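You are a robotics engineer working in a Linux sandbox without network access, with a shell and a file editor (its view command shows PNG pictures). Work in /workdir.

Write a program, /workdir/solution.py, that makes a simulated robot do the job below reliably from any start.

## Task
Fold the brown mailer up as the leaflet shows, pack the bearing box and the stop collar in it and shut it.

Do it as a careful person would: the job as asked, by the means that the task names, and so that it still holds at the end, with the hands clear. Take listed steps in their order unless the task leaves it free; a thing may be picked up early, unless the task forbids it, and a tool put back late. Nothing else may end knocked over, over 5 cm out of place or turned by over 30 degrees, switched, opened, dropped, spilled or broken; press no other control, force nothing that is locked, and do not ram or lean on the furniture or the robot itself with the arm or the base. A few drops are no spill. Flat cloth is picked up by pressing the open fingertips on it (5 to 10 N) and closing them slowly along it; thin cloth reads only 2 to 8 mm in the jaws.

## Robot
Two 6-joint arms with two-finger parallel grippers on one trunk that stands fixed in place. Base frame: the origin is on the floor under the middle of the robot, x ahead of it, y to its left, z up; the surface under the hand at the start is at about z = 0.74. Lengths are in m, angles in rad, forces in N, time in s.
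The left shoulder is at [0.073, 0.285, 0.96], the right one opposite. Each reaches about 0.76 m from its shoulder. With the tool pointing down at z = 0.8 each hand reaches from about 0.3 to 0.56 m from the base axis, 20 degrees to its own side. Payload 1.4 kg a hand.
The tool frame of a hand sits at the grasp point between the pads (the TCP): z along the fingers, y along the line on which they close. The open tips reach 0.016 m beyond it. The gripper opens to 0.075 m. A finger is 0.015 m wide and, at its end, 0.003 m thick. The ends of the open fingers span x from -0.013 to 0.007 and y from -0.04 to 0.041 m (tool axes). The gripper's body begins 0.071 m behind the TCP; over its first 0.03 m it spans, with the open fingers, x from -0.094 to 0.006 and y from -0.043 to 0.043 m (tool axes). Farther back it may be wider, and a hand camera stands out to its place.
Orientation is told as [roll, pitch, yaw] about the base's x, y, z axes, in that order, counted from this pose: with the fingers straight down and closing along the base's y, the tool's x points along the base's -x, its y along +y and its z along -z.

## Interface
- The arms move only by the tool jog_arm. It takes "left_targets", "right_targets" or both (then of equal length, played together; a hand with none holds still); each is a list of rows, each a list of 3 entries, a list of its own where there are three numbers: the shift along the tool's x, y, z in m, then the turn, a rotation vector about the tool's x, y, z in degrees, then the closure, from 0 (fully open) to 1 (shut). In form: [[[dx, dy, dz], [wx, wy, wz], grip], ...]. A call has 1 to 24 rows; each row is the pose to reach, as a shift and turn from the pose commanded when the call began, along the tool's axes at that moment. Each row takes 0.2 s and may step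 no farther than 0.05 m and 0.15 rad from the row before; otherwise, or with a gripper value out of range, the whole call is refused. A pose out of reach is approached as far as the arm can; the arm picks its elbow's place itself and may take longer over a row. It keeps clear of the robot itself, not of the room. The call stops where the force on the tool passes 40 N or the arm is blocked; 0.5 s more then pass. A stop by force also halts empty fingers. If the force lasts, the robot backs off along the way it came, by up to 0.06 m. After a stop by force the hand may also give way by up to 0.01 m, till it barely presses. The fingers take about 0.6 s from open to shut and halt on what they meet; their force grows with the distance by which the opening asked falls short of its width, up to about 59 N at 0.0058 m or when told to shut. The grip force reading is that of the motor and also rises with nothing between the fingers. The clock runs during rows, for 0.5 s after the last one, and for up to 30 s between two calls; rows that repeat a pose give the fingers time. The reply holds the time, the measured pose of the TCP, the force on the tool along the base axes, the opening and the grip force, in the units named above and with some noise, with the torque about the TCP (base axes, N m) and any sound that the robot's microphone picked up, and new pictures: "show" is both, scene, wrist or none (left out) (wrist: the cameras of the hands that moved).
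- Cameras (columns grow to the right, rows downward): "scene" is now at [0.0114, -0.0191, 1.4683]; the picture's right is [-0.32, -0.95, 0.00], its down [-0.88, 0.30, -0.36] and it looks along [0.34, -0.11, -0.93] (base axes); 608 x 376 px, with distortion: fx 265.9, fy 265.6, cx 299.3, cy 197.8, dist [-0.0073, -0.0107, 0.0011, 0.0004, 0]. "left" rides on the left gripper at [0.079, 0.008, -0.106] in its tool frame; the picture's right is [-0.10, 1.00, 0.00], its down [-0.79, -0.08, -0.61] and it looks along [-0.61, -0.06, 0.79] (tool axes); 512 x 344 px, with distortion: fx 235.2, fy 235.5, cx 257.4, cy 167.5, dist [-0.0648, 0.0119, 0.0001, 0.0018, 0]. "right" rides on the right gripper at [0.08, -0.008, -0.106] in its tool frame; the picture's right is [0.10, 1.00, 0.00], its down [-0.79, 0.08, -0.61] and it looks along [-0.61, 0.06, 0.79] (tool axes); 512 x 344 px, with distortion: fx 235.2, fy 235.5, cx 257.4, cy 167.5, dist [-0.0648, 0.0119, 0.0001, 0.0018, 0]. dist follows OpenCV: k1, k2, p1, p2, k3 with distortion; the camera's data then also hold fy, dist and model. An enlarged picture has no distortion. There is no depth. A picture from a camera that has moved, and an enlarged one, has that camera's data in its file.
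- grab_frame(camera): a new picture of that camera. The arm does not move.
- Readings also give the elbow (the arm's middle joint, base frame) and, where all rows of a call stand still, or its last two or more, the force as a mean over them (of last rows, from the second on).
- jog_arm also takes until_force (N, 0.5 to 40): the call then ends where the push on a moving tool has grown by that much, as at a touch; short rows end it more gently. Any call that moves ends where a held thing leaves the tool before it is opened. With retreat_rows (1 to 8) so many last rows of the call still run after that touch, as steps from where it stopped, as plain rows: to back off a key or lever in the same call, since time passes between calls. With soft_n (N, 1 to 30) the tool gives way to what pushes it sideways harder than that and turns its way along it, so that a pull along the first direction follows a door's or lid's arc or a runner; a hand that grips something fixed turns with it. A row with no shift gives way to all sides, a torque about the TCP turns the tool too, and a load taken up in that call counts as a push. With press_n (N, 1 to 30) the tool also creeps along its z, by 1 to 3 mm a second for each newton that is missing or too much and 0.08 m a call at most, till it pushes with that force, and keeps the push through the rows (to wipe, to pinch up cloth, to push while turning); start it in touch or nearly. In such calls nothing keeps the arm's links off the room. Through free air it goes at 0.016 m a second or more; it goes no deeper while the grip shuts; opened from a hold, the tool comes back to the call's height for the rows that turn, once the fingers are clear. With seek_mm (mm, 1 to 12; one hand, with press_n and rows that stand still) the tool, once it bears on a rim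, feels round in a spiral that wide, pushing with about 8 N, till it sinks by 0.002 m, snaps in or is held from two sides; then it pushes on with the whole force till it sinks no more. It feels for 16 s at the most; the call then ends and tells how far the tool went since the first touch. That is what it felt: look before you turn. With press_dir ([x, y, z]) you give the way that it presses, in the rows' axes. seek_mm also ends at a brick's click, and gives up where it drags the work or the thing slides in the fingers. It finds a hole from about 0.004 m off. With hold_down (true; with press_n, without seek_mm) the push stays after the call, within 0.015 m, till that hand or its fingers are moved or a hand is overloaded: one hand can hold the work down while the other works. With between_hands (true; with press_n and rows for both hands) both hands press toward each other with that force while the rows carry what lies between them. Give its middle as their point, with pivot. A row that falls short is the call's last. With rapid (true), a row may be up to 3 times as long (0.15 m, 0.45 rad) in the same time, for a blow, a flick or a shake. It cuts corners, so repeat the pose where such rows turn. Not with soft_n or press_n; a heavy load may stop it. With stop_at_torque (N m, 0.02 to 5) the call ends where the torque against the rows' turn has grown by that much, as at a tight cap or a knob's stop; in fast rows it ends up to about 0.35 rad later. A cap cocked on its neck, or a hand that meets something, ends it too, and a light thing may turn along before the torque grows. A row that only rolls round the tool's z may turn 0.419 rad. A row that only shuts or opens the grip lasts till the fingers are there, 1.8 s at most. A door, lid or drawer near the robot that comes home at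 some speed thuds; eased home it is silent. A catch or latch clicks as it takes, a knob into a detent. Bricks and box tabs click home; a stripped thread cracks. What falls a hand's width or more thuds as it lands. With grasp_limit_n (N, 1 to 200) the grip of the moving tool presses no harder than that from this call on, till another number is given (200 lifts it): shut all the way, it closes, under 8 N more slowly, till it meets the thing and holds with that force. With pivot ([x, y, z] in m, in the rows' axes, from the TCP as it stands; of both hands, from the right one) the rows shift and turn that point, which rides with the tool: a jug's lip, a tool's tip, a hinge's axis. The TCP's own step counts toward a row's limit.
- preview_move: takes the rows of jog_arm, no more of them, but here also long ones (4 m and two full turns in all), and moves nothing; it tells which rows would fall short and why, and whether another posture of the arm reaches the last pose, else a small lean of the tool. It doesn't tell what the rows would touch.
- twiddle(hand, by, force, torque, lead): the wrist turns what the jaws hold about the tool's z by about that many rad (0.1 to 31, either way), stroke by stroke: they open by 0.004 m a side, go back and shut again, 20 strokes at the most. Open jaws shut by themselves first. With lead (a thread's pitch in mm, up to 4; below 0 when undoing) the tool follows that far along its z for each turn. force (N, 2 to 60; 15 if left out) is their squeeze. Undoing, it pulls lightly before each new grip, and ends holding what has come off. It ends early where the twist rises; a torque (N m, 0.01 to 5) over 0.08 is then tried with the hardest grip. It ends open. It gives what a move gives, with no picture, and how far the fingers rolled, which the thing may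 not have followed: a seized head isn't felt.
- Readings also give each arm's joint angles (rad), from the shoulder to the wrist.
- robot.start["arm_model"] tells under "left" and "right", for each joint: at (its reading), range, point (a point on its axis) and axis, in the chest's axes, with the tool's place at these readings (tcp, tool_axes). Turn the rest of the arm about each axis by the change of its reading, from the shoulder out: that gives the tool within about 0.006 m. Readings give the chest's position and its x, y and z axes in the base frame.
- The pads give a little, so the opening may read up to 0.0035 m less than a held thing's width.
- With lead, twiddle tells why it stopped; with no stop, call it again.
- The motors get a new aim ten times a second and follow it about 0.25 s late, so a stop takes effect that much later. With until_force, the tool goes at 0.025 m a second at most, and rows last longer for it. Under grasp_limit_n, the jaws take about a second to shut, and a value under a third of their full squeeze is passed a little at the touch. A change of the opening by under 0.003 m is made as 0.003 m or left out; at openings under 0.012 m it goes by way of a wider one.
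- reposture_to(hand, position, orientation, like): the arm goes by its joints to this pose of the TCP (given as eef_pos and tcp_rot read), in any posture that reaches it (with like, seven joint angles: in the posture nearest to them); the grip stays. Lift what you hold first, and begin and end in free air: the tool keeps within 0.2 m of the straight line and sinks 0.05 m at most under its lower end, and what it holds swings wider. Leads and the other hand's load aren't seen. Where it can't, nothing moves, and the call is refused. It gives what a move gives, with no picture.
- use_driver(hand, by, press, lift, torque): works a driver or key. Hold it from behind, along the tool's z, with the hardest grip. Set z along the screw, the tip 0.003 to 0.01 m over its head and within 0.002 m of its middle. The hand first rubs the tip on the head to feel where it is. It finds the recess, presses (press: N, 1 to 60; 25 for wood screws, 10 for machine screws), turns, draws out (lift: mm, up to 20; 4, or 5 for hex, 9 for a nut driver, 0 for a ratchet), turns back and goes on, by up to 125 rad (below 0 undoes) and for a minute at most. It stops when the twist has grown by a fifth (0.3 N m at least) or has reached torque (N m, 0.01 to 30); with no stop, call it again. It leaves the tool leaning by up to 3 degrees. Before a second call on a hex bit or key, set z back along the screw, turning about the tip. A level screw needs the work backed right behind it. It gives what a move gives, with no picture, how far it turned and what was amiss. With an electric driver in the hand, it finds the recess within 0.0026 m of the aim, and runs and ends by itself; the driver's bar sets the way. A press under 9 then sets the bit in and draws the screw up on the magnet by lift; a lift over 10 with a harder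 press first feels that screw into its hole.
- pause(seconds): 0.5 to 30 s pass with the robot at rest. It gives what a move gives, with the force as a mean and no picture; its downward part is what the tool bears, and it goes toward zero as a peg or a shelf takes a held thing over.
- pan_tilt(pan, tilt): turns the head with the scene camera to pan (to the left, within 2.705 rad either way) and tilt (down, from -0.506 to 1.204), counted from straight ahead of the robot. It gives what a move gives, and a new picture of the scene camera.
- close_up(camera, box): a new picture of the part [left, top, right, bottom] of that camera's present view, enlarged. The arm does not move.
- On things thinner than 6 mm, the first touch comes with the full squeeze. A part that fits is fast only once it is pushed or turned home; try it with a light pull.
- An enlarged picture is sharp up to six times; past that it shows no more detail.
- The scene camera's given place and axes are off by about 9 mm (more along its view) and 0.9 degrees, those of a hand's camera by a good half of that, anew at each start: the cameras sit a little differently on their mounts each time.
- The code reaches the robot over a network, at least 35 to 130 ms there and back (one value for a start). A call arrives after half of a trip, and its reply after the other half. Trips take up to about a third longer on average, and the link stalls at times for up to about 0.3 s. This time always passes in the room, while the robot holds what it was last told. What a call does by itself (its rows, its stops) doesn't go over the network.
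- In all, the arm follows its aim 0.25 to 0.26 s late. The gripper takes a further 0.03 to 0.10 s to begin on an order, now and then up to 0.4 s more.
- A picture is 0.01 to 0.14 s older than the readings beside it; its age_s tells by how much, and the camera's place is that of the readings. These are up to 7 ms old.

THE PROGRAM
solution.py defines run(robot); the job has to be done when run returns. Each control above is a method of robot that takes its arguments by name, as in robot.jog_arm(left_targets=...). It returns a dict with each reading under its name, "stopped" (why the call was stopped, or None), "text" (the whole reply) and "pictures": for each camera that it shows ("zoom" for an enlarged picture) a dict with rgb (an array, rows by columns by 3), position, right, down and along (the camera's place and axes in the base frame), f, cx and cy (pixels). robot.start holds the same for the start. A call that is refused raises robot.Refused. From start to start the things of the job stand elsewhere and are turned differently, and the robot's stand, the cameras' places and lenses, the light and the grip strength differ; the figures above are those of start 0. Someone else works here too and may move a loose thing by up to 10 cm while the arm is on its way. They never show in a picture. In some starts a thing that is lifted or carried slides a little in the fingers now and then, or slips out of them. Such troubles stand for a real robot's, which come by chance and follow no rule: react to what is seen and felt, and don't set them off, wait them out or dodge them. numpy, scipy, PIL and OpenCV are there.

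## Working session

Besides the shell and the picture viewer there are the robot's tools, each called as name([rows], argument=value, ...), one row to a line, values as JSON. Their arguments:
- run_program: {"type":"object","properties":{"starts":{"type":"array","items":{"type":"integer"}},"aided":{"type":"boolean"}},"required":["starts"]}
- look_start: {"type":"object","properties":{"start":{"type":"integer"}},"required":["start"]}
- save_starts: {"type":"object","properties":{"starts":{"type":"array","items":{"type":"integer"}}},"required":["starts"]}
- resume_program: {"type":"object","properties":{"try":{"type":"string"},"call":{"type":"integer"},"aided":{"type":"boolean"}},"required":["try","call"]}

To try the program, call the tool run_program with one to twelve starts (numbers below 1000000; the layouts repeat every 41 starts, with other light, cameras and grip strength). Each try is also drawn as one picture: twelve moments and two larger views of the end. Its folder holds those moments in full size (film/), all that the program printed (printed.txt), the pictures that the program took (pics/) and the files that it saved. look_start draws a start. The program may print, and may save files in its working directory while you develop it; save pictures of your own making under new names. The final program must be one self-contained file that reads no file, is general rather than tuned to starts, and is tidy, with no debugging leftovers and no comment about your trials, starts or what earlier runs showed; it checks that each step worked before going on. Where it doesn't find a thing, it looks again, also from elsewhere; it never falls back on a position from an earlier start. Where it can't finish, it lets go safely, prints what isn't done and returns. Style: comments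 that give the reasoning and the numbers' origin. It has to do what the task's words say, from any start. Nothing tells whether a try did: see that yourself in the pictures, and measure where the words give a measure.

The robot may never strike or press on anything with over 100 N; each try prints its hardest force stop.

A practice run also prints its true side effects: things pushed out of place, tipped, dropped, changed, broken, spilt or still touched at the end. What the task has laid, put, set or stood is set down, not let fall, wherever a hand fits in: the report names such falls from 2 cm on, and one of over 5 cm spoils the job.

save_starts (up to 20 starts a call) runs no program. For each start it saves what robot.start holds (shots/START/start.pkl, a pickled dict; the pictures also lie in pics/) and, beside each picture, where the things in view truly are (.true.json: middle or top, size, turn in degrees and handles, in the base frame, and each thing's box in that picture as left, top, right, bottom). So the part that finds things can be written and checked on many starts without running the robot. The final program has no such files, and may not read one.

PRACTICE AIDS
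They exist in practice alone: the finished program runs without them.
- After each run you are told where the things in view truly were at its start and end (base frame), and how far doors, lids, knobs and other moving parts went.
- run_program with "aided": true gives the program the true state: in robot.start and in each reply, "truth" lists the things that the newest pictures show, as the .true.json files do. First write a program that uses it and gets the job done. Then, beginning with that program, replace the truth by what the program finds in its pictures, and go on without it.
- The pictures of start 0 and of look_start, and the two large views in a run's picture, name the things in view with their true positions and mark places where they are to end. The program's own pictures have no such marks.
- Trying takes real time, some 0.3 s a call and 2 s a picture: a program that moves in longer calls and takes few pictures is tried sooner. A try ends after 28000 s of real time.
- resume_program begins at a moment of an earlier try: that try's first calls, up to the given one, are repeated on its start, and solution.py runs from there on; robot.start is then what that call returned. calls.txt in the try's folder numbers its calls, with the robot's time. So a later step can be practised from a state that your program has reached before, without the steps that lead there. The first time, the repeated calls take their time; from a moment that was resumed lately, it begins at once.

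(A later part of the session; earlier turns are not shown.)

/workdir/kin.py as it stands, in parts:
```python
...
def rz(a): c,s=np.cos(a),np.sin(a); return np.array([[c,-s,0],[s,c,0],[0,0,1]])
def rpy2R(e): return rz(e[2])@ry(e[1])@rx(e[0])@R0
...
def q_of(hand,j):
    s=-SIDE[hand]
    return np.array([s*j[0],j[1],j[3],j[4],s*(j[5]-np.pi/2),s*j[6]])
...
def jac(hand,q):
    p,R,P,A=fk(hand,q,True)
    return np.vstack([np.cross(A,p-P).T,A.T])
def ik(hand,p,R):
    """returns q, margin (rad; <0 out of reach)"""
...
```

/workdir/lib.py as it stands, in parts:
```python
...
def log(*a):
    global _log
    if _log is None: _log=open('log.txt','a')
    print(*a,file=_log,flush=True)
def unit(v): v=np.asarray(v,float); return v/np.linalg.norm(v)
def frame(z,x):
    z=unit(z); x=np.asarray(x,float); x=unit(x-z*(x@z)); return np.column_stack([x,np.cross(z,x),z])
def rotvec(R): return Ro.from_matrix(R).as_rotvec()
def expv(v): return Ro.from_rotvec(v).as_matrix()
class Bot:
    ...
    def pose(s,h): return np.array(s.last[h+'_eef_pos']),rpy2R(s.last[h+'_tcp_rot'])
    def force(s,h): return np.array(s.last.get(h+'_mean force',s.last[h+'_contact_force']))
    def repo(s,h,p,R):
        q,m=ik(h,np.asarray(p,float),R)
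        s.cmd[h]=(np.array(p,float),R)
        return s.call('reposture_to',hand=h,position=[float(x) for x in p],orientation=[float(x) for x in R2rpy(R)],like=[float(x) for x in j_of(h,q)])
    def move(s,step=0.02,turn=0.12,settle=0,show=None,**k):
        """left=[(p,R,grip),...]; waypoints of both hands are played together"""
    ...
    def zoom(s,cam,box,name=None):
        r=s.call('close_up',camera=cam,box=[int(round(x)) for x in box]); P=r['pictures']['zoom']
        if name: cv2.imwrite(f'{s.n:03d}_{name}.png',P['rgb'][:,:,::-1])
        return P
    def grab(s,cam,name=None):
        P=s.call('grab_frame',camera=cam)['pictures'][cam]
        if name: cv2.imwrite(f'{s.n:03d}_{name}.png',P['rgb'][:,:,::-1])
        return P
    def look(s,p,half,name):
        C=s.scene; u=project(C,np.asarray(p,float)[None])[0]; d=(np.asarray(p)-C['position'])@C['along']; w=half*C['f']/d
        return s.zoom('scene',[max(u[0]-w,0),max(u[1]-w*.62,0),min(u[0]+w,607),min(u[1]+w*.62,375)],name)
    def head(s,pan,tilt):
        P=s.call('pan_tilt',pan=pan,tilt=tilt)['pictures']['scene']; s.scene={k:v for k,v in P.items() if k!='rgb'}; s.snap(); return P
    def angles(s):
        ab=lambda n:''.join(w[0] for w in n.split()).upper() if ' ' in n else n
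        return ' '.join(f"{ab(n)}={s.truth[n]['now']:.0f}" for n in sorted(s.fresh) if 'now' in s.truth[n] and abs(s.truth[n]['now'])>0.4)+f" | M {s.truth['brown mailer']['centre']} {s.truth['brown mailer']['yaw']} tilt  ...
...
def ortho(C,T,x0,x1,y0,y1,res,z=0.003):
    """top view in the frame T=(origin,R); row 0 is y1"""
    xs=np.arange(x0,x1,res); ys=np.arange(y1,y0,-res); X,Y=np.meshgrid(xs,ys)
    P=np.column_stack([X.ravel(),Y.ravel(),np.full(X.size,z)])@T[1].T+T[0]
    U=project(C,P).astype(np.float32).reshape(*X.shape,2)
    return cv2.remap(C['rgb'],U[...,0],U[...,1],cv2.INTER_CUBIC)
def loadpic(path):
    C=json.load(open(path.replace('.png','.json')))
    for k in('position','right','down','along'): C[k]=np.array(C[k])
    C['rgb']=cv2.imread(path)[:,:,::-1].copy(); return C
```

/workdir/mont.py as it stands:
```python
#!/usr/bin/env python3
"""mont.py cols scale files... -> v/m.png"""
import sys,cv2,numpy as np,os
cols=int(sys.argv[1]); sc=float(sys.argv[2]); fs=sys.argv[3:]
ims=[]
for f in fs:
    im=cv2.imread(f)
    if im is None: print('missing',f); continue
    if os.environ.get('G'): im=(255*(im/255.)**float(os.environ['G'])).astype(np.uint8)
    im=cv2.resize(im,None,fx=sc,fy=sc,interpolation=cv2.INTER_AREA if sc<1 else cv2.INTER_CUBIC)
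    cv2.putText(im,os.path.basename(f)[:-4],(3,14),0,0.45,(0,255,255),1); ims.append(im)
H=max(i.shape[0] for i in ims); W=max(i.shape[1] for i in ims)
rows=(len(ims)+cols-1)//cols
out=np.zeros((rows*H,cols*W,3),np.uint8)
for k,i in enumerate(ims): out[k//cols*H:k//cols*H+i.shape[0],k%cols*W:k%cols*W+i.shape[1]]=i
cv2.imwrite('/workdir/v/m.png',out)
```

run_program(starts=[9], aided=true)

```text
start 9: the program ran to its end; ended at 4 s after 8 calls; force stops 0; side effects: none; picture: runs/004_start9/film.png
truly, at the start (base frame, m): brown mailer middle [0.342, 0.016, 0.741], turned -96.0 degrees; bearing box middle [0.442, 0.244, 0.749], turned -58.0 degrees; brown mailer inside top [0.346, 0.015, 0.743], turned -96.0 degrees; stop collar middle [0.455, -0.201, 0.748], turned -100.0 degrees; brown mailer right inner wall middle [0.323, -0.177, 0.741], turned to 0.0 degrees (shut 90.0, open 0.0); brown mailer right wall top middle [0.326, -0.143, 0.741], turned to 0.0 degrees (shut 90.0, open 0.0); brown mailer right outer wall middle [0.329, -0.109, 0.741], turned to -0.0 degrees (shut 90.0, open 0.0); brown mailer right back ear middle [0.417, -0.107, 0.741], turned to 0.0 degrees (shut 90.0, open 0.0); brown mailer right front ear middle [0.244, -0.09, 0.741], turned to -0.0 degrees (shut 90.0, open 0.0); brown mailer right lid wing middle [0.505, -0.106, 0.741], turned to 0.0 degrees (shut 90.0, open 0.0); brown mailer back wall middle [0.429, 0.007, 0.741], turned to -0.0 degrees (shut 90.0, open 0.0); brown mailer front wall middle [0.254, 0.024, 0.741], turned to 0.0 degrees (shut 90.0, open 0.0); brown mailer lid middle [0.515, -0.001, 0.741], turned to -0.0 degrees (shut 90.0, open 0.0); brown mailer tuck flap middle [0.598, -0.009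, 0.741], turned to -0.0 degrees (shut 90.0, open 0.0); brown mailer left inner wall middle [0.36, 0.209, 0.741], turned to 0.0 degrees (shut 90.0, open 0.0); brown mailer left back ear middle [0.439, 0.122, 0.741], turned to 0.0 degrees (shut 90.0, open 0.0)
truly, at the end (base frame, m): brown mailer middle [0.342, 0.016, 0.741], turned -96.0 degrees; bearing box middle [0.442, 0.244, 0.749], turned -58.0 degrees; brown mailer inside top [0.346, 0.015, 0.743], turned -96.0 degrees; stop collar middle [0.455, -0.201, 0.748], turned -100.0 degrees; brown mailer left inner wall middle [0.36, 0.209, 0.741], turned to 0.0 degrees (shut 90.0, open 0.0); brown mailer right inner wall middle [0.323, -0.177, 0.741], turned to 0.0 degrees (shut 90.0, open 0.0); brown mailer left wall top middle [0.357, 0.175, 0.741], turned to 0.0 degrees (shut 90.0, open 0.0); brown mailer right wall top middle [0.326, -0.143, 0.741], turned to 0.0 degrees (shut 90.0, open 0.0); brown mailer left outer wall middle [0.354, 0.14, 0.741], turned to -0.0 degrees (shut 90.0, open 0.0); brown mailer left front ear middle [0.266, 0.139, 0.741], turned to -0.0 degrees (shut 90.0, open 0.0); brown mailer right outer wall middle [0.329, -0.109, 0.741], turned to -0.0 degrees (shut 90.0, open 0.0); brown mailer left back ear middle [0.439, 0.122, 0.741], turned to 0.0 degrees (shut 90.0, open 0.0); brown mailer right back ear middle [0.417, -0.107, 0.741], turned to 0.0 degrees (shut 90.0, open 0.0); brown mailer right front ear middle [0.244, -0.09, 0.741], turned to -0.0 degrees (shut 90.0, open 0.0); brown mailer right lid wing middle [0.505, -0.106, 0.741], turned to 0.0 degrees (shut 90.0, open 0.0); brown mailer left lid wing middle [0.526, 0.104, 0.741], turned to 0.0 degrees (shut 90.0, open 0.0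)
truly, parts that move: brown mailer right inner wall turns from 90 (shut) to 0 (open) degrees: 0 at the start, 0 to 0 on the way, 0 at the end; brown mailer right wall top turns from 90 (shut) to 0 (open) degrees: 0 at the start, 0 to 0 on the way, 0 at the end; brown mailer right outer wall turns from 90 (shut) to 0 (open) degrees: -0 at the start, -0 to -0 on the way, -0 at the end; brown mailer right back ear turns from 90 (shut) to 0 (open) degrees: 0 at the start, 0 to 0 on the way, 0 at the end; brown mailer right front ear turns from 90 (shut) to 0 (open) degrees: -0 at the start, -0 to -0 on the way, -0 at the end; brown mailer right lid wing turns from 90 (shut) to 0 (open) degrees: 0 at the start, 0 to 0 on the way, 0 at the end; brown mailer back wall turns from 90 (shut) to 0 (open) degrees: -0 at the start, -0 to -0 on the way, -0 at the end; brown mailer front wall turns from 90 (shut) to 0 (open) degrees: 0 at the start, 0 to 0 on the way, 0 at the end
```

```bash
cd /workdir; cat runs/004_start9/log.txt; python3 - <<'E'
import sys; sys.path.insert(0,'/workdir')
from lib import *
C=loadpic('runs/004_start9/pics/003_scene.png')
print(C['position'])
for nm in('xup','xs','xs2','xdown'):
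  best=[]
  for px in(.3,.35,.4,.45):
   for py in(-.1,0,.1):
    for pz in (.9,.95,1.0,1.05,1.1):
     for a in range(-180,180,10):
      p=np.array([px,py,pz]); al=unit(p-C['position']); z=np.array([np.cos(np.radians(a)),np.sin(np.radians(a)),0]); z=unit(z-al*(z@al))
      x={'xup':-al,'xs':np.cross(al,z),'xs2':-np.cross(al,z),'xdown':al}[nm]
      q,m=ik('left',p,frame(z,x))
      if m>0.1: best.append((np.linalg.norm(p-C['position']),px,py,pz,a,round(m,2)))
  print(nm,sorted(best)[:3])
C=loadpic('runs/004_start9/pics/004_zoom.png')
T=(np.array([.342,.016,.74]),rz(np.radians(-95.6)))
O=ortho(C,T,-.25,.25,-.14,.31,0.0004)
cv2.imwrite('v/m.png',O[:,:,::-1])
E
```

```text
xup (array([-0.6305,  0.6825,  2.5096, -1.9424,  0.6067, -2.7869]), np.float64(-0.727912628247644))
xside (array([-0.5596,  0.4057,  2.5369, -1.7099,  0.6738, -1.2447]), np.float64(-0.17388718568830708))
xside2 (array([-0.8037,  0.5636,  2.6686, -1.9521,  0.4415,  1.9857]), np.float64(-0.4161141580824308))
[0.0228 0.0001 1.4747]
xup [(np.float64(0.4660900556759389), 0.3, 0, 1.1, -120, np.float64(0.23)), (np.float64(0.4660900556759389), 0.3, 0, 1.1, -110, np.float64(0.22)), (np.float64(0.4766759276489635), 0.3, 0.1, 1.1, -110, np.float64(0.3))]
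xs [(np.float64(0.4660900556759389), 0.3, 0, 1.1, -120, np.float64(0.24)), (np.float64(0.4660900556759389), 0.3, 0, 1.1, -110, np.float64(0.24)), (np.float64(0.4660900556759389), 0.3, 0, 1.1, -100, np.float64(0.31))]
xs2 []
xdown [(np.float64(0.4660900556759389), 0.3, 0, 1.1, -120, np.float64(0.26)), (np.float64(0.4660900556759389), 0.3, 0, 1.1, -110, np.float64(0.29)), (np.float64(0.4660900556759389), 0.3, 0, 1.1, -100, np.float64(0.39))]
```

View /workdir/v/m.png

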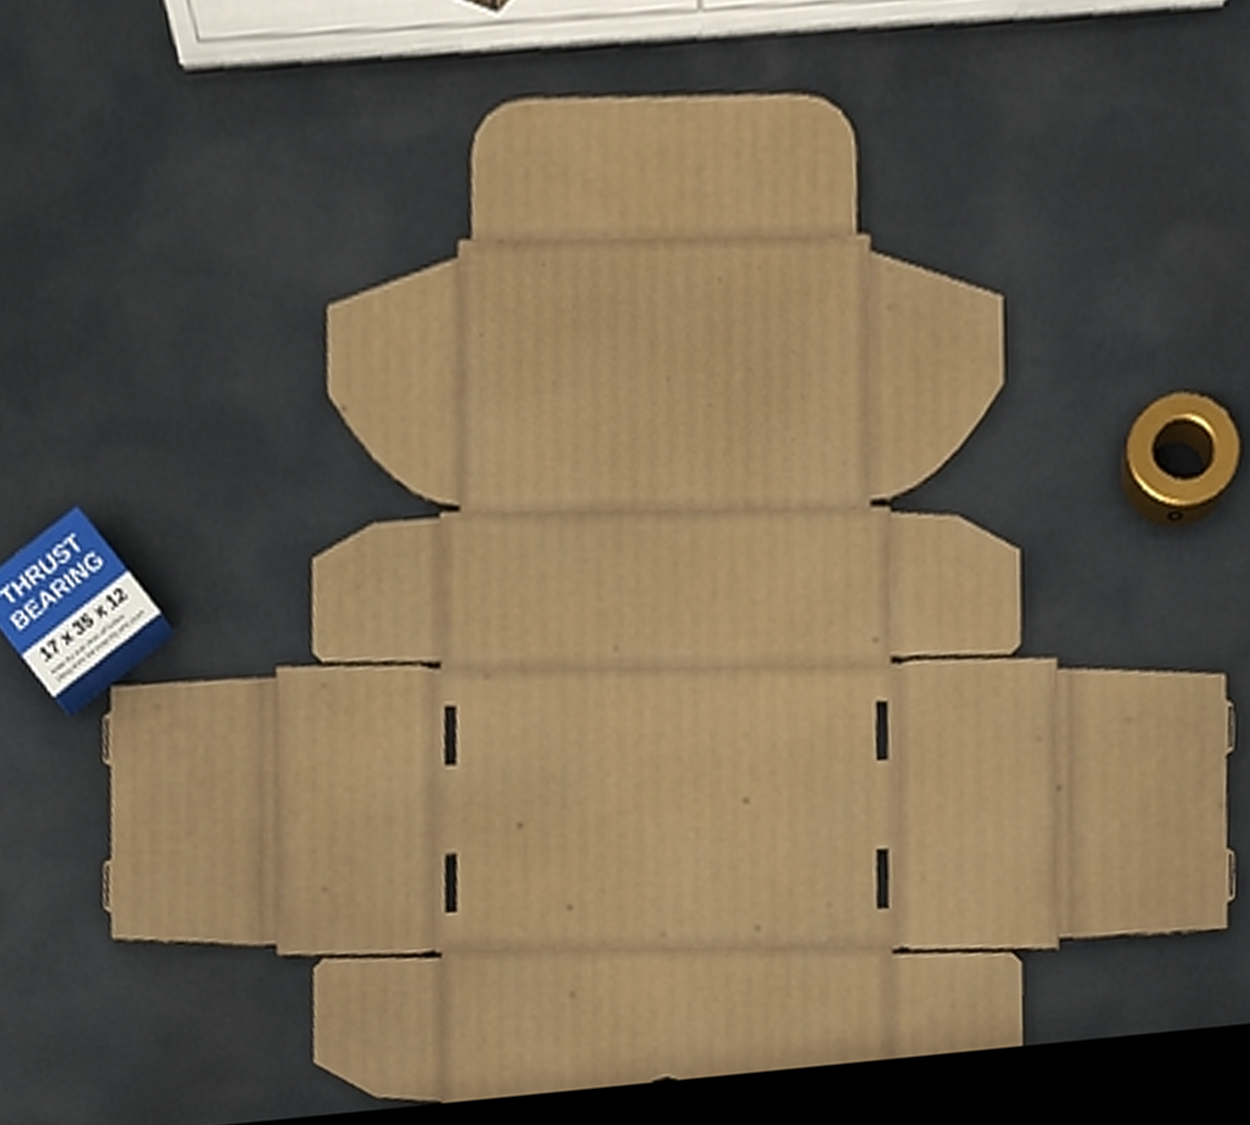

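```bash
cd /workdir; cat > solution.py <<'E'
import sys; sys.path.insert(0,'/workdir')
from lib import *
def run(robot):
    b=Bot(robot)
    b.repo('right',[0.33,-0.42,0.98],rpy2R([0,0,-0.6]))
    b.head(0,1.0)
    p=np.array([0.33,-0.1,1.1])
    al=unit(p-b.scene['position']); z=np.array([0.,-1,0]); z=unit(z-al*(z@al))
    al=unit(p-.06*z-b.scene['position']); z=unit(z-al*(z@al))
    for nm,x in(('xup',-al),('xside',np.cross(al,z)),('xdown',al)):
        R=frame(z,x); log(nm,ik('left',p,R))
        if ik('left',p,R)[1]<0: continue
        b.repo('left',p,R)
        for g in(0,1):
            b.move(left=(p,R,g),settle=3)
            b.look(p-0.075*z-.02*R[:,0],0.19,nm); log(b.n,b.pose('left'))
            if g: b.look(p-0.0*z,0.06,nm)
E
```

```text
(no output)
```

run_program(starts=[9])

```text
start 9: the program ran to its end; ended at 13 s after 14 calls; force stops 0; side effects: none; picture: runs/005_start9/film.png
truly, at the start (base frame, m): brown mailer middle [0.342, 0.016, 0.741], turned -96.0 degrees; bearing box middle [0.442, 0.244, 0.749], turned -58.0 degrees; brown mailer inside top [0.346, 0.015, 0.743], turned -96.0 degrees; stop collar middle [0.455, -0.201, 0.748], turned -100.0 degrees; brown mailer right inner wall middle [0.323, -0.177, 0.741], turned to 0.0 degrees (shut 90.0, open 0.0); brown mailer right wall top middle [0.326, -0.143, 0.741], turned to 0.0 degrees (shut 90.0, open 0.0); brown mailer right outer wall middle [0.329, -0.109, 0.741], turned to -0.0 degrees (shut 90.0, open 0.0); brown mailer right back ear middle [0.417, -0.107, 0.741], turned to 0.0 degrees (shut 90.0, open 0.0); brown mailer right front ear middle [0.244, -0.09, 0.741], turned to -0.0 degrees (shut 90.0, open 0.0); brown mailer right lid wing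 middle [0.505, -0.106, 0.741], turned to 0.0 degrees (shut 90.0, open 0.0); brown mailer back wall middle [0.429, 0.007, 0.741], turned to -0.0 degrees (shut 90.0, open 0.0); brown mailer front wall middle [0.254, 0.024, 0.741], turned to 0.0 degrees (shut 90.0, open 0.0); brown mailer lid middle [0.515, -0.001, 0.741], turned to -0.0 degrees (shut 90.0, open 0.0); brown mailer tuck flap middle [0.598, -0.009, 0.741], turned to -0.0 degrees (shut 90.0, open 0.0); brown mailer left inner wall middle [0.36, 0.209, 0.741], turned to 0.0 degrees (shut 90.0, open 0.0); brown mailer left back ear middle [0.439, 0.122, 0.741], turned to 0.0 degrees (shut 90.0, open 0.0)
truly, at the end (base frame, m): brown mailer middle [0.342, 0.016, 0.741], turned -96.0 degrees; bearing box middle [0.442, 0.244, 0.749], turned -58.0 degrees; brown mailer inside top [0.346, 0.015, 0.743], turned -96.0 degrees; stop collar middle [0.455, -0.201, 0.748], turned -100.0 degrees; brown mailer right inner wall middle [0.323, -0.177, 0.741], turned to 0.0 degrees (shut 90.0, open 0.0); brown mailer right outer wall middle [0.329, -0.109, 0.741], turned to -0.0 degrees (shut 90.0, open 0.0); brown mailer right wall top middle [0.326, -0.143, 0.741], turned to 0.0 degrees (shut 90.0, open 0.0); brown mailer right front ear middle [0.244, -0.09, 0.741], turned to -0.0 degrees (shut 90.0, open 0.0); brown mailer right back ear middle [0.417, -0.107, 0.741], turned to 0.0 degrees (shut 90.0, open 0.0); brown mailer front wall middle [0.254, 0.024, 0.741], turned to 0.0 degrees (shut 90.0, open 0.0); brown mailer back wall middle [0.429, 0.007, 0.741], turned to -0.0 degrees (shut 90.0, open 0.0); brown mailer right lid wing middle [0.505, -0.106, 0.741], turned to 0.0 degrees (shut 90.0, open 0.0); brown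 mailer lid middle [0.515, -0.001, 0.741], turned to -0.0 degrees (shut 90.0, open 0.0); brown mailer left outer wall middle [0.354, 0.14, 0.741], turned to -0.0 degrees (shut 90.0, open 0.0); brown mailer left front ear middle [0.266, 0.139, 0.741], turned to -0.0 degrees (shut 90.0, open 0.0); brown mailer left back ear middle [0.439, 0.122, 0.741], turned to 0.0 degrees (shut 90.0, open 0.0)
truly, parts that move: brown mailer right inner wall turns from 90 (shut) to 0 (open) degrees: 0 at the start, 0 to 0 on the way, 0 at the end; brown mailer right wall top turns from 90 (shut) to 0 (open) degrees: 0 at the start, 0 to 0 on the way, 0 at the end; brown mailer right outer wall turns from 90 (shut) to 0 (open) degrees: -0 at the start, -0 to -0 on the way, -0 at the end; brown mailer right back ear turns from 90 (shut) to 0 (open) degrees: 0 at the start, 0 to 0 on the way, 0 at the end; brown mailer right front ear turns from 90 (shut) to 0 (open) degrees: -0 at the start, -0 to -0 on the way, -0 at the end; brown mailer right lid wing turns from 90 (shut) to 0 (open) degrees: 0 at the start, 0 to 0 on the way, 0 at the end; brown mailer back wall turns from 90 (shut) to 0 (open) degrees: -0 at the start, -0 to -0 on the way, -0 at the end; brown mailer front wall turns from 90 (shut) to 0 (open) degrees: 0 at the start, 0 to 0 on the way, 0 at the end
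```

```bash
cd /workdir/runs/005_start9; cat log.txt | grep x; G=0.55 /workdir/mont.py 3 1 0*.png
```

```text
xup (array([-0.6616,  0.3795,  2.1131, -1.0349,  0.9572, -2.5682]), np.float64(-0.5092370682910685))
xside (array([-0.6423,  0.265 ,  1.9843, -0.7949,  0.9764, -1.0013]), np.float64(0.5596435365592253))
xdown (array([-0.7423,  0.0728,  2.1767, -0.7806,  0.877 ,  0.5876]), np.float64(0.6589867066546677))
```

View /workdir/v/m.png

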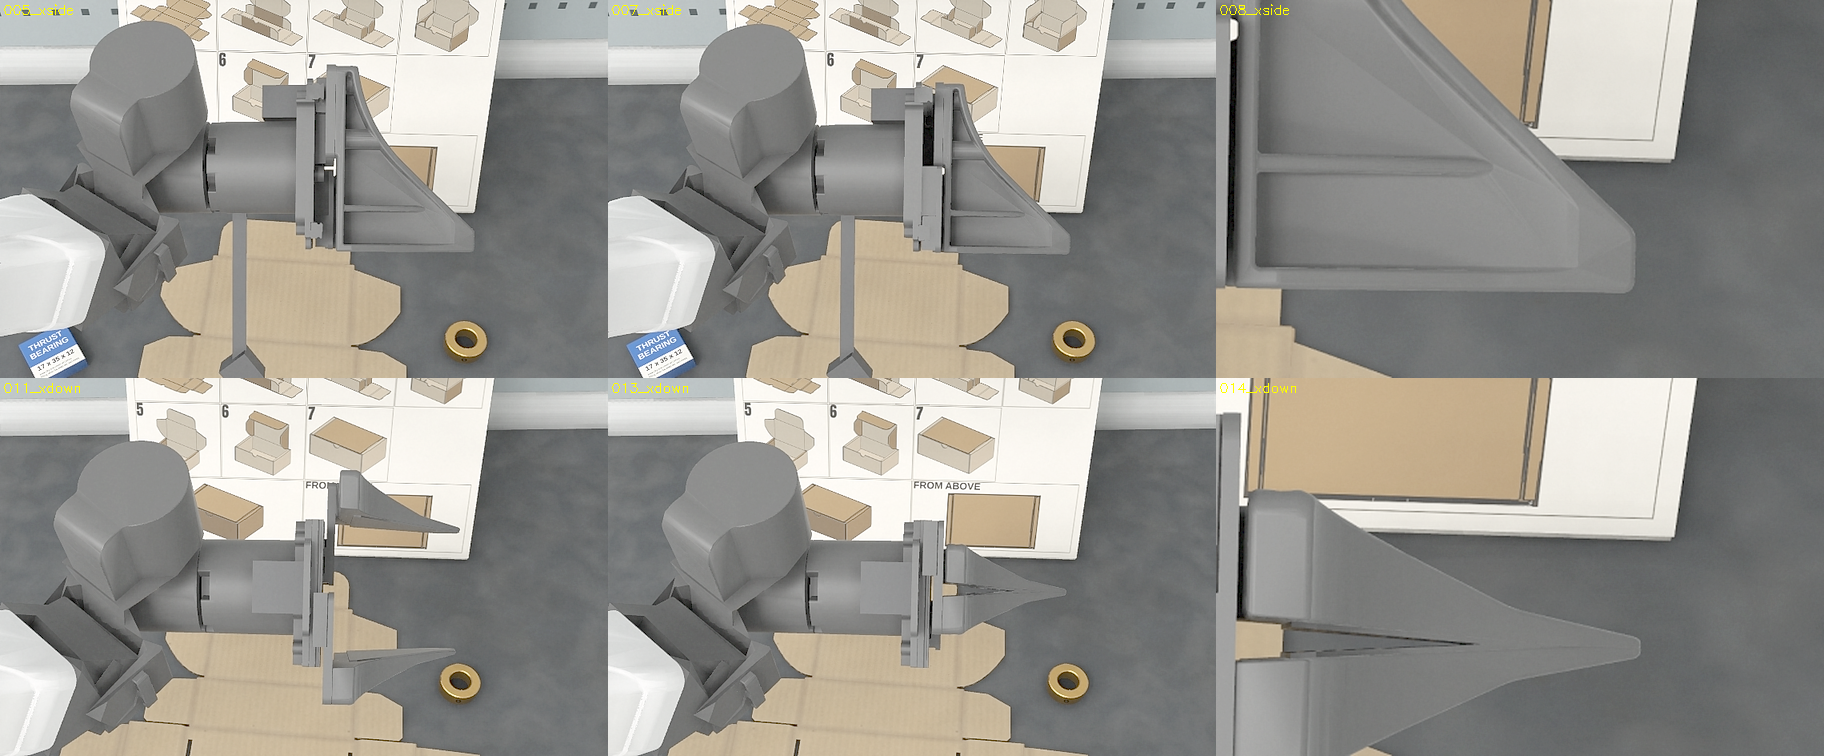

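```bash
cd /workdir
cat > solution.py <<'E'
import sys; sys.path.insert(0,'/workdir')
from lib import *
O=np.array([.342,.016,.74]); M=rz(np.radians(-95.6))
def W(x,y,z): return O+M@(np.array([x,y,z])/1000.)
def D(x,y,z): return M@unit([x,y,z])
def st(b,h,tag=''):
    p,R=b.pose(h); pc,Rc=b.cmd[h]
    log(b.n,tag,h[0],'tip',np.round(M.T@(p+.016*R[:,2]-O)*1000,1),'cmd',np.round(M.T@(pc+.016*Rc[:,2]-O)*1000,1),'rot',np.round(np.degrees(M.T@rotvec(R@Rc.T)),1),'F',np.round(M.T@b.force(h),1),b.angles())
def run(robot):
    b=Bot(robot)
    b.head(0,1.15)
    RL=frame(D(.45,0,-1),D(0,-1,0)); tip=lambda R,p:(p-.016*R[:,2],R)
    b.repo('left',*tip(RL,W(-20,0,100)))
    b.move(left=(*tip(RL,W(-20,0,25)),1),settle=3); st(b,'left')
    b.grab('left','L')
    for z in (15,10,8,6,4,2,0,-2,-4,-6,-8,-10,-12):
        b.move(left=tip(RL,W(-20,0,z)),settle=2); st(b,'left')
    RR=frame(D(-.5,0,-1),D(0,-1,0))
    b.repo('right',*tip(RR,W(238,0,100)))
    b.move(right=(*tip(RR,W(238,0,25)),1),settle=3); st(b,'right')
    for z in (15,10,8,6,4,2,0,-2,-4):
        b.move(right=tip(RR,W(238,0,z)),settle=2); st(b,'right')
    b.grab('right','R'); b.look(W(200,0,0),.1,'s')
    for x in range(236,212,-2):
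        b.move(right=tip(RR,W(x,0,-4)),settle=2); st(b,'right')
    b.zoom('right',[180,70,330,170],'R'); b.look(W(200,0,0),.1,'s')
    for z in range(-2,30,3):
        b.move(right=tip(RR,W(214,0,z)),settle=2); st(b,'right')
    b.zoom('right',[180,70,330,170],'R'); b.look(W(200,0,0),.1,'s')
E
```

```text
(no output)
```

run_program(starts=[9], aided=true)

```text
start 9: the program ran to its end; ended at 63 s after 57 calls; force stops 0; side effects: spares mailer is still touched; picture: runs/006_start9/film.png
truly, at the start (base frame, m): brown mailer middle [0.342, 0.016, 0.741], turned -96.0 degrees; bearing box middle [0.442, 0.244, 0.749], turned -58.0 degrees; brown mailer inside top [0.346, 0.015, 0.743], turned -96.0 degrees; stop collar middle [0.455, -0.201, 0.748], turned -100.0 degrees; brown mailer right inner wall middle [0.323, -0.177, 0.741], turned to 0.0 degrees (shut 90.0, open 0.0); brown mailer right wall top middle [0.326, -0.143, 0.741], turned to 0.0 degrees (shut 90.0, open 0.0); brown mailer right outer wall middle [0.329, -0.109, 0.741], turned to -0.0 degrees (shut 90.0, open 0.0); brown mailer right back ear middle [0.417, -0.107, 0.741], turned to 0.0 degrees (shut 90.0, open 0.0); brown mailer right front ear middle [0.244, -0.09, 0.741], turned to -0.0 degrees (shut 90.0, open 0.0); brown mailer right lid wing middle [0.505, -0.106, 0.741], turned to 0.0 degrees (shut 90.0, open 0.0); brown mailer back wall middle [0.429, 0.007, 0.741], turned to -0.0 degrees (shut 90.0, open 0.0); brown mailer front wall middle [0.254, 0.024, 0.741], turned to 0.0 degrees (shut 90.0, open 0.0); brown mailer lid middle [0.515, -0.001, 0.741], turned to -0.0 degrees (shut 90.0, open 0.0); brown mailer tuck flap middle [0.598, -0.009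, 0.741], turned to -0.0 degrees (shut 90.0, open 0.0); brown mailer left inner wall middle [0.36, 0.209, 0.741], turned to 0.0 degrees (shut 90.0, open 0.0); brown mailer left back ear middle [0.439, 0.122, 0.741], turned to 0.0 degrees (shut 90.0, open 0.0)
truly, at the end (base frame, m): brown mailer middle [0.342, 0.015, 0.741], turned -96.0 degrees; bearing box middle [0.442, 0.244, 0.749], turned -58.0 degrees; brown mailer inside top [0.346, 0.015, 0.743], turned -96.0 degrees; stop collar middle [0.455, -0.201, 0.748], turned -100.0 degrees; brown mailer right inner wall middle [0.323, -0.178, 0.742], turned to -0.0 degrees (shut 90.0, open 0.0); brown mailer right wall top middle [0.326, -0.144, 0.742], turned to -0.0 degrees (shut 90.0, open 0.0); brown mailer back wall middle [0.429, 0.007, 0.741], turned to -0.0 degrees (shut 90.0, open 0.0); brown mailer front wall middle [0.254, 0.024, 0.742], turned to 0.0 degrees (shut 90.0, open 0.0); brown mailer left outer wall middle [0.354, 0.14, 0.742], turned to 0.0 degrees (shut 90.0, open 0.0); brown mailer right outer wall middle [0.33, -0.109, 0.742], turned to 0.0 degrees (shut 90.0, open 0.0); brown mailer left back ear middle [0.439, 0.121, 0.742], turned to 0.0 degrees (shut 90.0, open 0.0); brown mailer left front ear middle [0.266, 0.138, 0.742], turned to 0.0 degrees (shut 90.0, open 0.0); brown mailer left wall top middle [0.357, 0.174, 0.742], turned to -0.0 degrees (shut 90.0, open 0.0); brown mailer right back ear middle [0.417, -0.107, 0.742], turned to 0.0 degrees (shut 90.0, open 0.0); brown mailer right front ear middle [0.244, -0.091, 0.742], turned to 0.0 degrees (shut 90.0, open 0.0); brown mailer left inner wall middle [0.36, 0.209, 0.742], turned to -0.0 degrees (shut 90.0, open 0.0)
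truly, parts that move: brown mailer right inner wall turns from 90 (shut) to 0 (open) degrees: 0 at the start, 0 to 0 on the way, -0 at the end; brown mailer right wall top turns from 90 (shut) to 0 (open) degrees: 0 at the start, 0 to 0 on the way, -0 at the end; brown mailer right outer wall turns from 90 (shut) to 0 (open) degrees: -0 at the start, -0 to -0 on the way, 0 at the end; brown mailer right back ear turns from 90 (shut) to 0 (open) degrees: 0 at the start, 0 to 0 on the way, 0 at the end; brown mailer right front ear turns from 90 (shut) to 0 (open) degrees: -0 at the start, -0 to -0 on the way, 0 at the end; brown mailer right lid wing turns from 90 (shut) to 0 (open) degrees: 0 at the start, 0 to 0 on the way, 0 at the end; brown mailer back wall turns from 90 (shut) to 0 (open) degrees: -0 at the start, -0 to -0 on the way, -0 at the end; brown mailer front wall turns from 90 (shut) to 0 (open) degrees: 0 at the start, 0 to 0 on the way, 0 at the end
```

```bash
cd /workdir/runs/006_start9; sed 's/| M.*//' log.txt | tr -s ' '; G=0.6 /workdir/mont.py 3 .8 0*.png
```

```text
3 l tip [-19.9 -1.1 26. ] cmd [-20. 0. 25.] rot [-0.2 -0. -0. ] F [ 0.2 -1. 0.6] 
5 l tip [-18.7 0.4 17.1] cmd [-20. 0. 15.] rot [ 0.1 -0.1 -0. ] F [-0.1 0.2 0.2] 
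6 l tip [-19. 0.4 12.5] cmd [-20. 0. 10.] rot [ 0. 0. -0.] F [ 0.1 -0.1 0.1] 
7 l tip [-18.6 0.7 10.7] cmd [-20. 0. 8.] rot [ 0.1 -0.1 -0. ] F [-0.4 -0.2 0.5] 
8 l tip [-18.9 0.7 8.4] cmd [-20. 0. 6.] rot [ 0.1 -0.1 -0. ] F [-0.3 -0.2 0.6] 
9 l tip [-18.7 0.9 7. ] cmd [-20. 0. 4.] rot [ 0.2 -0.1 -0. ] F [-0.1 -0.2 0.6] 
10 l tip [-18.7 0.7 5.1] cmd [-20. 0. 2.] rot [ 0.1 -0.1 -0. ] F [-0.2 -0.8 0.6] 
11 l tip [-18.4 1.1 4. ] cmd [-20. 0. 0.] rot [ 0.2 -0.1 -0. ] F [-0.2 0.4 1. ] 
12 l tip [-18.5 1.1 3.7] cmd [-20. 0. -2.] rot [ 0.2 -0.1 -0. ] F [-0.4 -1.4 2.4] 
13 l tip [-18.3 1. 3.6] cmd [-20. 0. -4.] rot [ 0.2 -0.1 -0. ] F [-0.5 -0.4 3.1] 
14 l tip [-18.1 0.8 3.3] cmd [-20. 0. -6.] rot [ 0.1 -0.3 -0. ] F [-2. -1.3 4.9] 
15 l tip [-18. 0.7 3.2] cmd [-20. 0. -8.] rot [-0.1 -0.6 -0. ] F [-2.2 -1.7 5.6] 
16 l tip [-17.6 0.4 3. ] cmd [-20. 0. -10.] rot [-0.1 -0.6 -0. ] F [-2.4 -1.4 6.8] 
17 l tip [-17.5 0.3 2.9] cmd [-20. 0. -12.] rot [-0.3 -0.9 -0. ] F [-2.8 -1.7 7.7] 
19 r tip [238.5 1.1 27. ] cmd [238. -0. 25.] rot [ 0.4 -0. 0.1] F [0. 0.1 0.2] 
20 r tip [238.5 1.2 16.6] cmd [238. -0. 15.] rot [ 0.3 -0. 0.1] F [-0.3 0.1 0.3] 
21 r tip [238.4 0.9 12.1] cmd [238. -0. 10.] rot [ 0.3 -0. 0.1] F [-0. -0. 0.6] 
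22 r tip [238.3 1.4 9.8] cmd [238. -0. 8.] rot [ 0.4 -0.1 0.1] F [ 0.5 -0. 0.6] 
23 r tip [238.5 0.8 7. ] cmd [238. -0. 6.] rot [ 0.2 -0. 0.1] F [0.3 0.1 0.8] 
24 r tip [238.4 1.1 5.4] cmd [238. -0. 4.] rot [ 0.3 -0. 0.1] F [-0.1 -0. 0.5] 
25 r tip [238.5 1.3 3.1] cmd [238. -0. 2.] rot [ 0.3 -0. 0.1] F [-0.3 -0.1 0.7] 
26 r tip [238.4 1.3 1.3] cmd [238. -0. 0.] rot [ 0.3 -0. 0.1] F [-0. 0.2 0.6] 
27 r tip [237.8 1.7 -0.3] cmd [238. -0. -2.] rot [ 0.4 -0. 0.2] F [-0.2 0.1 0.1] 
28 r tip [237.7 1.1 -2.7] cmd [238. -0. -4.] rot [ 0.3 -0.1 0.2] F [ 0.1 -0.5 1.6] 
31 r tip [237. 1.3 -2.6] cmd [236. 0. -4.] rot [ 0.3 -0.1 0.1] F [0.1 0.3 0.3] 
32 r tip [236.1 1.3 -2.5] cmd [234. 0. -4.] rot [ 0.2 -0. -0.1] F [1.1 0.8 0.8] 
33 r tip [235.3 1.4 -2.6] cmd [232. -0. -4.] rot [ 0.2 -0.2 -0.2] F [1.8 0.8 1.7] 
34 r tip [235. 1.5 -2.7] cmd [230. 0. -4.] rot [ 0.1 -0.2 -0.4] F [3.6 0.5 3.9] 
35 r tip [230.1 -0.2 -2.6] cmd [228. 0. -4.] rot [ 0. -0.3 0.2] F [1.3 0.5 1.8] 
36 r tip [229.4 0.1 -2.7] cmd [226. -0. -4.] rot [-0.1 -0.3 -0.2] F [2.2 0.5 2.1] 
37 r tip [229. 0. -2.7] cmd [224. 0. -4.] rot [-0.3 -0.4 -0.4] F [3.9 0.6 3.2] 
38 r tip [228.8 0.1 -2.7] cmd [222. 0. -4.] rot [-0.3 -0.6 -0.6] F [5.5 0.2 5.7] 
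39 r tip [228.5 0.2 -2.6] cmd [220. -0. -4.] rot [-0.3 -1. -0.7] F [6. 0.3 6.8] 
40 r tip [228.3 0.1 -2.4] cmd [218. -0. -4.] rot [-0.3 -1.2 -0.7] F [6.2 0.5 7.1] 
41 r tip [228. 0.1 -2.3] cmd [216. 0. -4.] rot [-0.5 -1.6 -0.9] F [7. 0.5 7.3] 
42 r tip [224.9 1.4 -2.4] cmd [214. 0. -4.] rot [-0. -1.9 -0.6] F [5.7 0.8 5.8] 
45 r tip [224.8 1.4 -2.2] cmd [214. 0. -2.] rot [-0. -1.9 -0.6] F [4.5 1.2 3. ] 
46 r tip [224.6 1.4 -2. ] cmd [214. 0. 1.] rot [ 0.1 -2. -0.5] F [4. 1.6 0.5] 
47 r tip [222.3 1.5 0.8] cmd [214. 0. 4.] rot [ 0.2 -1.8 -0.1] F [1.9 1.1 0.4] 
48 r tip [216.9 1. 4.8] cmd [214. 0. 7.] rot [ 0.3 -0.8 0.1] F [ 0.1 0.4 -0.9] 
49 r tip [215.8 0.9 7.5] cmd [214. 0. 10.] rot [ 0.3 -0.7 0.1] F [ 0.3 0.5 -0.8] 
50 r tip [215.5 0.1 11. ] cmd [214. 0. 13.] rot [ 0.2 -0.7 0.1] F [ 0. 0.1 -0.4] 
51 r tip [216.1 -1. 13.1] cmd [214. 0. 16.] rot [-0.1 -0.7 0.1] F [-0.1 0. -0.8] 
52 r tip [216.4 -1. 16.3] cmd [214. 0. 19.] rot [ 0. -0.7 0.1] F [-0. 0.2 -0.8] 
53 r tip [216. -1.5 19.1] cmd [214. 0. 22.] rot [ 0. -0.7 0.1] F [ 0.3 0.2 -0.6] 
54 r tip [215.9 -1.9 21.7] cmd [214. 0. 25.] rot [ 0. -0.7 0.1] F [ 0. -0.2 -0.9] 
55 r tip [215.9 -1.5 24.6] cmd [214. 0. 28.] rot [-0.1 -0.7 0.1] F [-0.2 0.2 -1. ] 
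```

View /workdir/v/m.png

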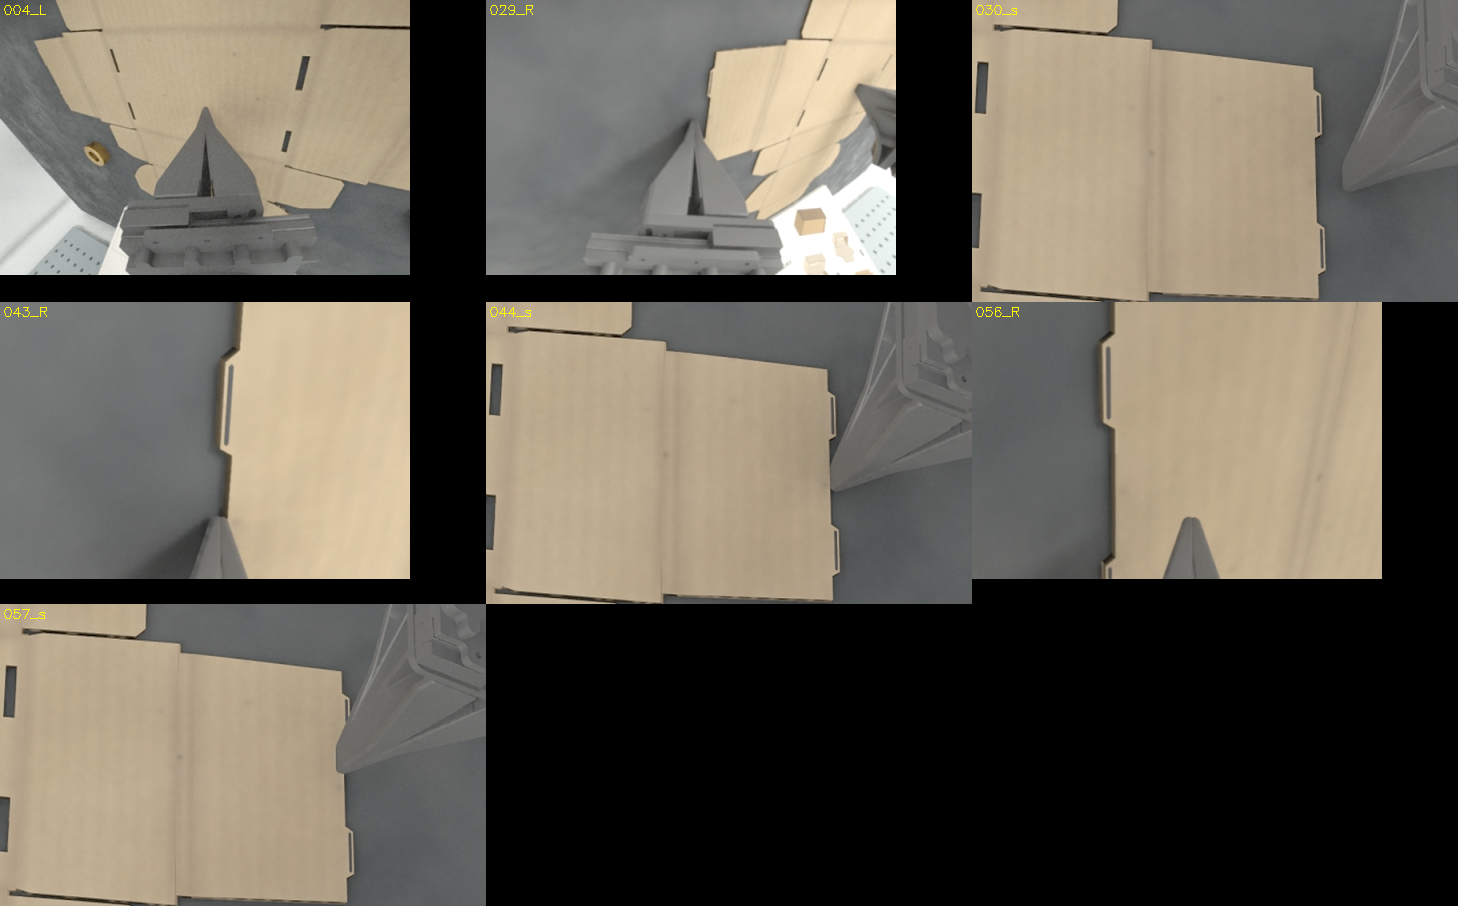

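```bash
cd /workdir; cat > states.py <<'E'
import pickle
def load(run):
    out=[]
    with open(f'/workdir/runs/{run}/states.pkl','rb') as f:
        while True:
            try: out.append(pickle.load(f))
            except EOFError: return out
E
python3 - <<'E'
import sys; sys.path.insert(0,'/workdir')
from lib import *; import states
np.set_printoptions(precision=2)
for n,d,l in states.load('006_start9'):
    for h,rng in(('left',(9,13,15,17)),('right',(27,34,38,39,41,42,45,46,47,48,52))):
        if n in rng:
            q=q_of(h,l[h+'_joint angles']); qc,_=ik(h,*d['cmd'][h]); J=jac(h,q)
            w=np.r_[l.get(h+'_mean force',l[h+'_contact_force']),l[h+'_moment']]
            print(n,h[0],'dq mrad',(q-qc)*1000,'tau',J.T@w)
E
```

```text
9 l dq mrad [-2.28 -5.38 -5.44  6.47 -1.01 -1.22] tau [-0.04 -0.15  0.    0.08  0.08 -0.02]
13 l dq mrad [ -2.28 -17.85  -5.73  19.22  -1.01  -1.22] tau [ 0.07 -0.98 -0.33  0.13  0.18 -0.03]
15 l dq mrad [  0.72 -24.77  -6.51  29.93   9.99  -1.22] tau [ 0.33 -1.58 -0.11  0.47  0.26 -0.  ]
17 l dq mrad [  0.72 -34.82  -9.05  39.52  14.99  -3.22] tau [ 0.45 -2.24 -0.35  0.56  0.4  -0.02]
27 r dq mrad [ 2.37 -5.72 -2.5   2.77  1.39 -1.35] tau [ 0.01 -0.04 -0.04 -0.01 -0.03  0.04]
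34 r dq mrad [-15.64  -4.38  -2.23  10.57   4.18 -10.48] tau [-0.99 -1.03 -0.55  0.03  0.25 -0.07]
38 r dq mrad [-18.5   -5.47  -1.47  19.2    7.62  -9.4 ] tau [-1.45 -1.3  -0.42  0.26  0.35 -0.08]
39 r dq mrad [-20.18  -7.58  -1.37  22.5   15.18  -9.84] tau [-1.58 -1.57 -0.55  0.28  0.41 -0.07]
41 r dq mrad [-28.52  -9.91  -3.98  33.    25.23 -13.68] tau [-1.83 -1.74 -0.67  0.26  0.49 -0.15]
42 r dq mrad [-21.17 -13.12  -3.69  29.18  31.72 -13.07] tau [-1.53 -1.47 -0.69  0.12  0.46 -0.12]
45 r dq mrad [-19.17  -5.99  -3.22  21.59  31.72 -13.07] tau [-1.28 -0.87 -0.6  -0.06  0.53 -0.12]
46 r dq mrad [-17.17   2.63  -2.4   10.15  33.72 -13.07] tau [-1.14 -0.32 -0.5  -0.21  0.6  -0.17]
47 r dq mrad [-10.17   2.17  -1.43   3.64  29.72 -11.07] tau [-0.62 -0.23 -0.37 -0.15  0.33 -0.03]
48 r dq mrad [-3.17  4.62 -0.31 -2.94 13.72 -6.07] tau [-0.04  0.16 -0.04 -0.09  0.08 -0.03]
52 r dq mrad [-0.17  4.51  3.68 -5.81 10.72 -2.07] tau [-0.01  0.16  0.02 -0.08  0.07 -0.02]
```

```bash
cd /workdir
cat >> lib.py <<'E'
KP=np.array([80,80,80,10,10,10.])
def loaded(h,p,R,at,F):
    """command pose so that the tool stands at (p,R) while its point `at` exerts F"""
    F=np.asarray(F,float)
    if not F.any(): return p,R
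    q,m=ik(h,p,R); J=jac(h,q)
    dq=J.T@np.r_[F,np.cross(at-p,F)]/KP; d=J@dq
    return p+d[:3],expv(d[3:])@R
E
cat > ex.py <<'E'
from lib import *
class X:
    def __init__(s,b,O,yaw): s.b=b; s.O=np.array(O); s.M=rz(np.radians(yaw))
    def W(s,*v): return s.O+s.M@(np.array(v,float).ravel()/1000.)
    def D(s,*v): return s.M@unit(np.array(v,float).ravel())
    def pose(s,h,pt,R,off=(0,0,16),F=(0,0,0),g=None):
        at=s.W(pt); p=at-R@np.array(off)/1000.
        m=ik(h,p,R)[1]
        if m<0.02: log('REACH',h,pt,round(m,2),ik(h,p,R)[0])
        return (*loaded(h,p,R,at,s.M@np.array(F,float)),g)
    def at(s,h,off=(0,0,16)):
        p,R=s.b.pose(h); return s.M.T@(p+R@np.array(off)/1000.-s.O)*1000
    def st(s,h,tag='',off=(0,0,16)):
        log(s.b.n,tag,h[0],np.round(s.at(h,off),1),'F',np.round(s.M.T@s.b.force(h),1),s.b.angles())
    def look(s,pt,half,name='s'): return s.b.look(s.W(pt),half/1000.,name)
E
cat > solution.py <<'E'
import sys; sys.path.insert(0,'/workdir')
from ex import *
def run(robot):
    b=Bot(robot); x=X(b,[.342,.016,.74],-95.6); D=x.D
    b.head(0,1.15)
    RL=frame(D(.45,0,-1),D(0,-1,0))
    b.repo('left',*x.pose('left',(-20,0,100),RL)[:2])
    b.move(left=[x.pose('left',(-20,0,20),RL,g=1),x.pose('left',(-20,0,3),RL,F=(0,0,-15))],settle=2); x.st('left')
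    h='right'
    V=[('open15',15,'y',0),('open30',30,'y',0),('open45',45,'y',0),('edge8',8,'x',1),('edge25',25,'x',1)]
    for nm,t,kind,g in V:
        t=np.radians(t); z=D(-np.sin(t),0,-np.cos(t))
        R=frame(z,D(0,-1,0) if kind=='y' else D(-1,0,0))
        off=(0,-37.5,16) if kind=='y' else (6,0,16)
        P=lambda pt,F=(0,0,0): x.pose(h,pt,R,off,F,g)
        b.repo(h,*P((238,0,60))[:2])
        b.move(right=[P((238,0,15)),P((238,0,0),(0,0,-4))],settle=2); x.st(h,nm,off)
        z0=x.at(h,off)[2]
        b.move(right=[P((238,0,z0+1.5)),P((222,0,z0),(0,0,-.3)),P((222,0,z0),(-7,0,-.5))],step=.004,settle=2); x.st(h,'edge',off)
        e=x.at(h,off)[0]
        for dz in (3,7,12,20):
            b.move(right=P((e,0,z0+dz),(-7,0,1)),step=.003,settle=2); x.st(h,'up',off)
        x.look((200,0,10),100); x.st(h,'pic',off)
        b.move(right=[P((e+15,0,z0+20)),P((e+15,0,z0+60))]); x.st(h,'off',off)
    b.head(2.5,0)
E
```

```text
(no output)
```

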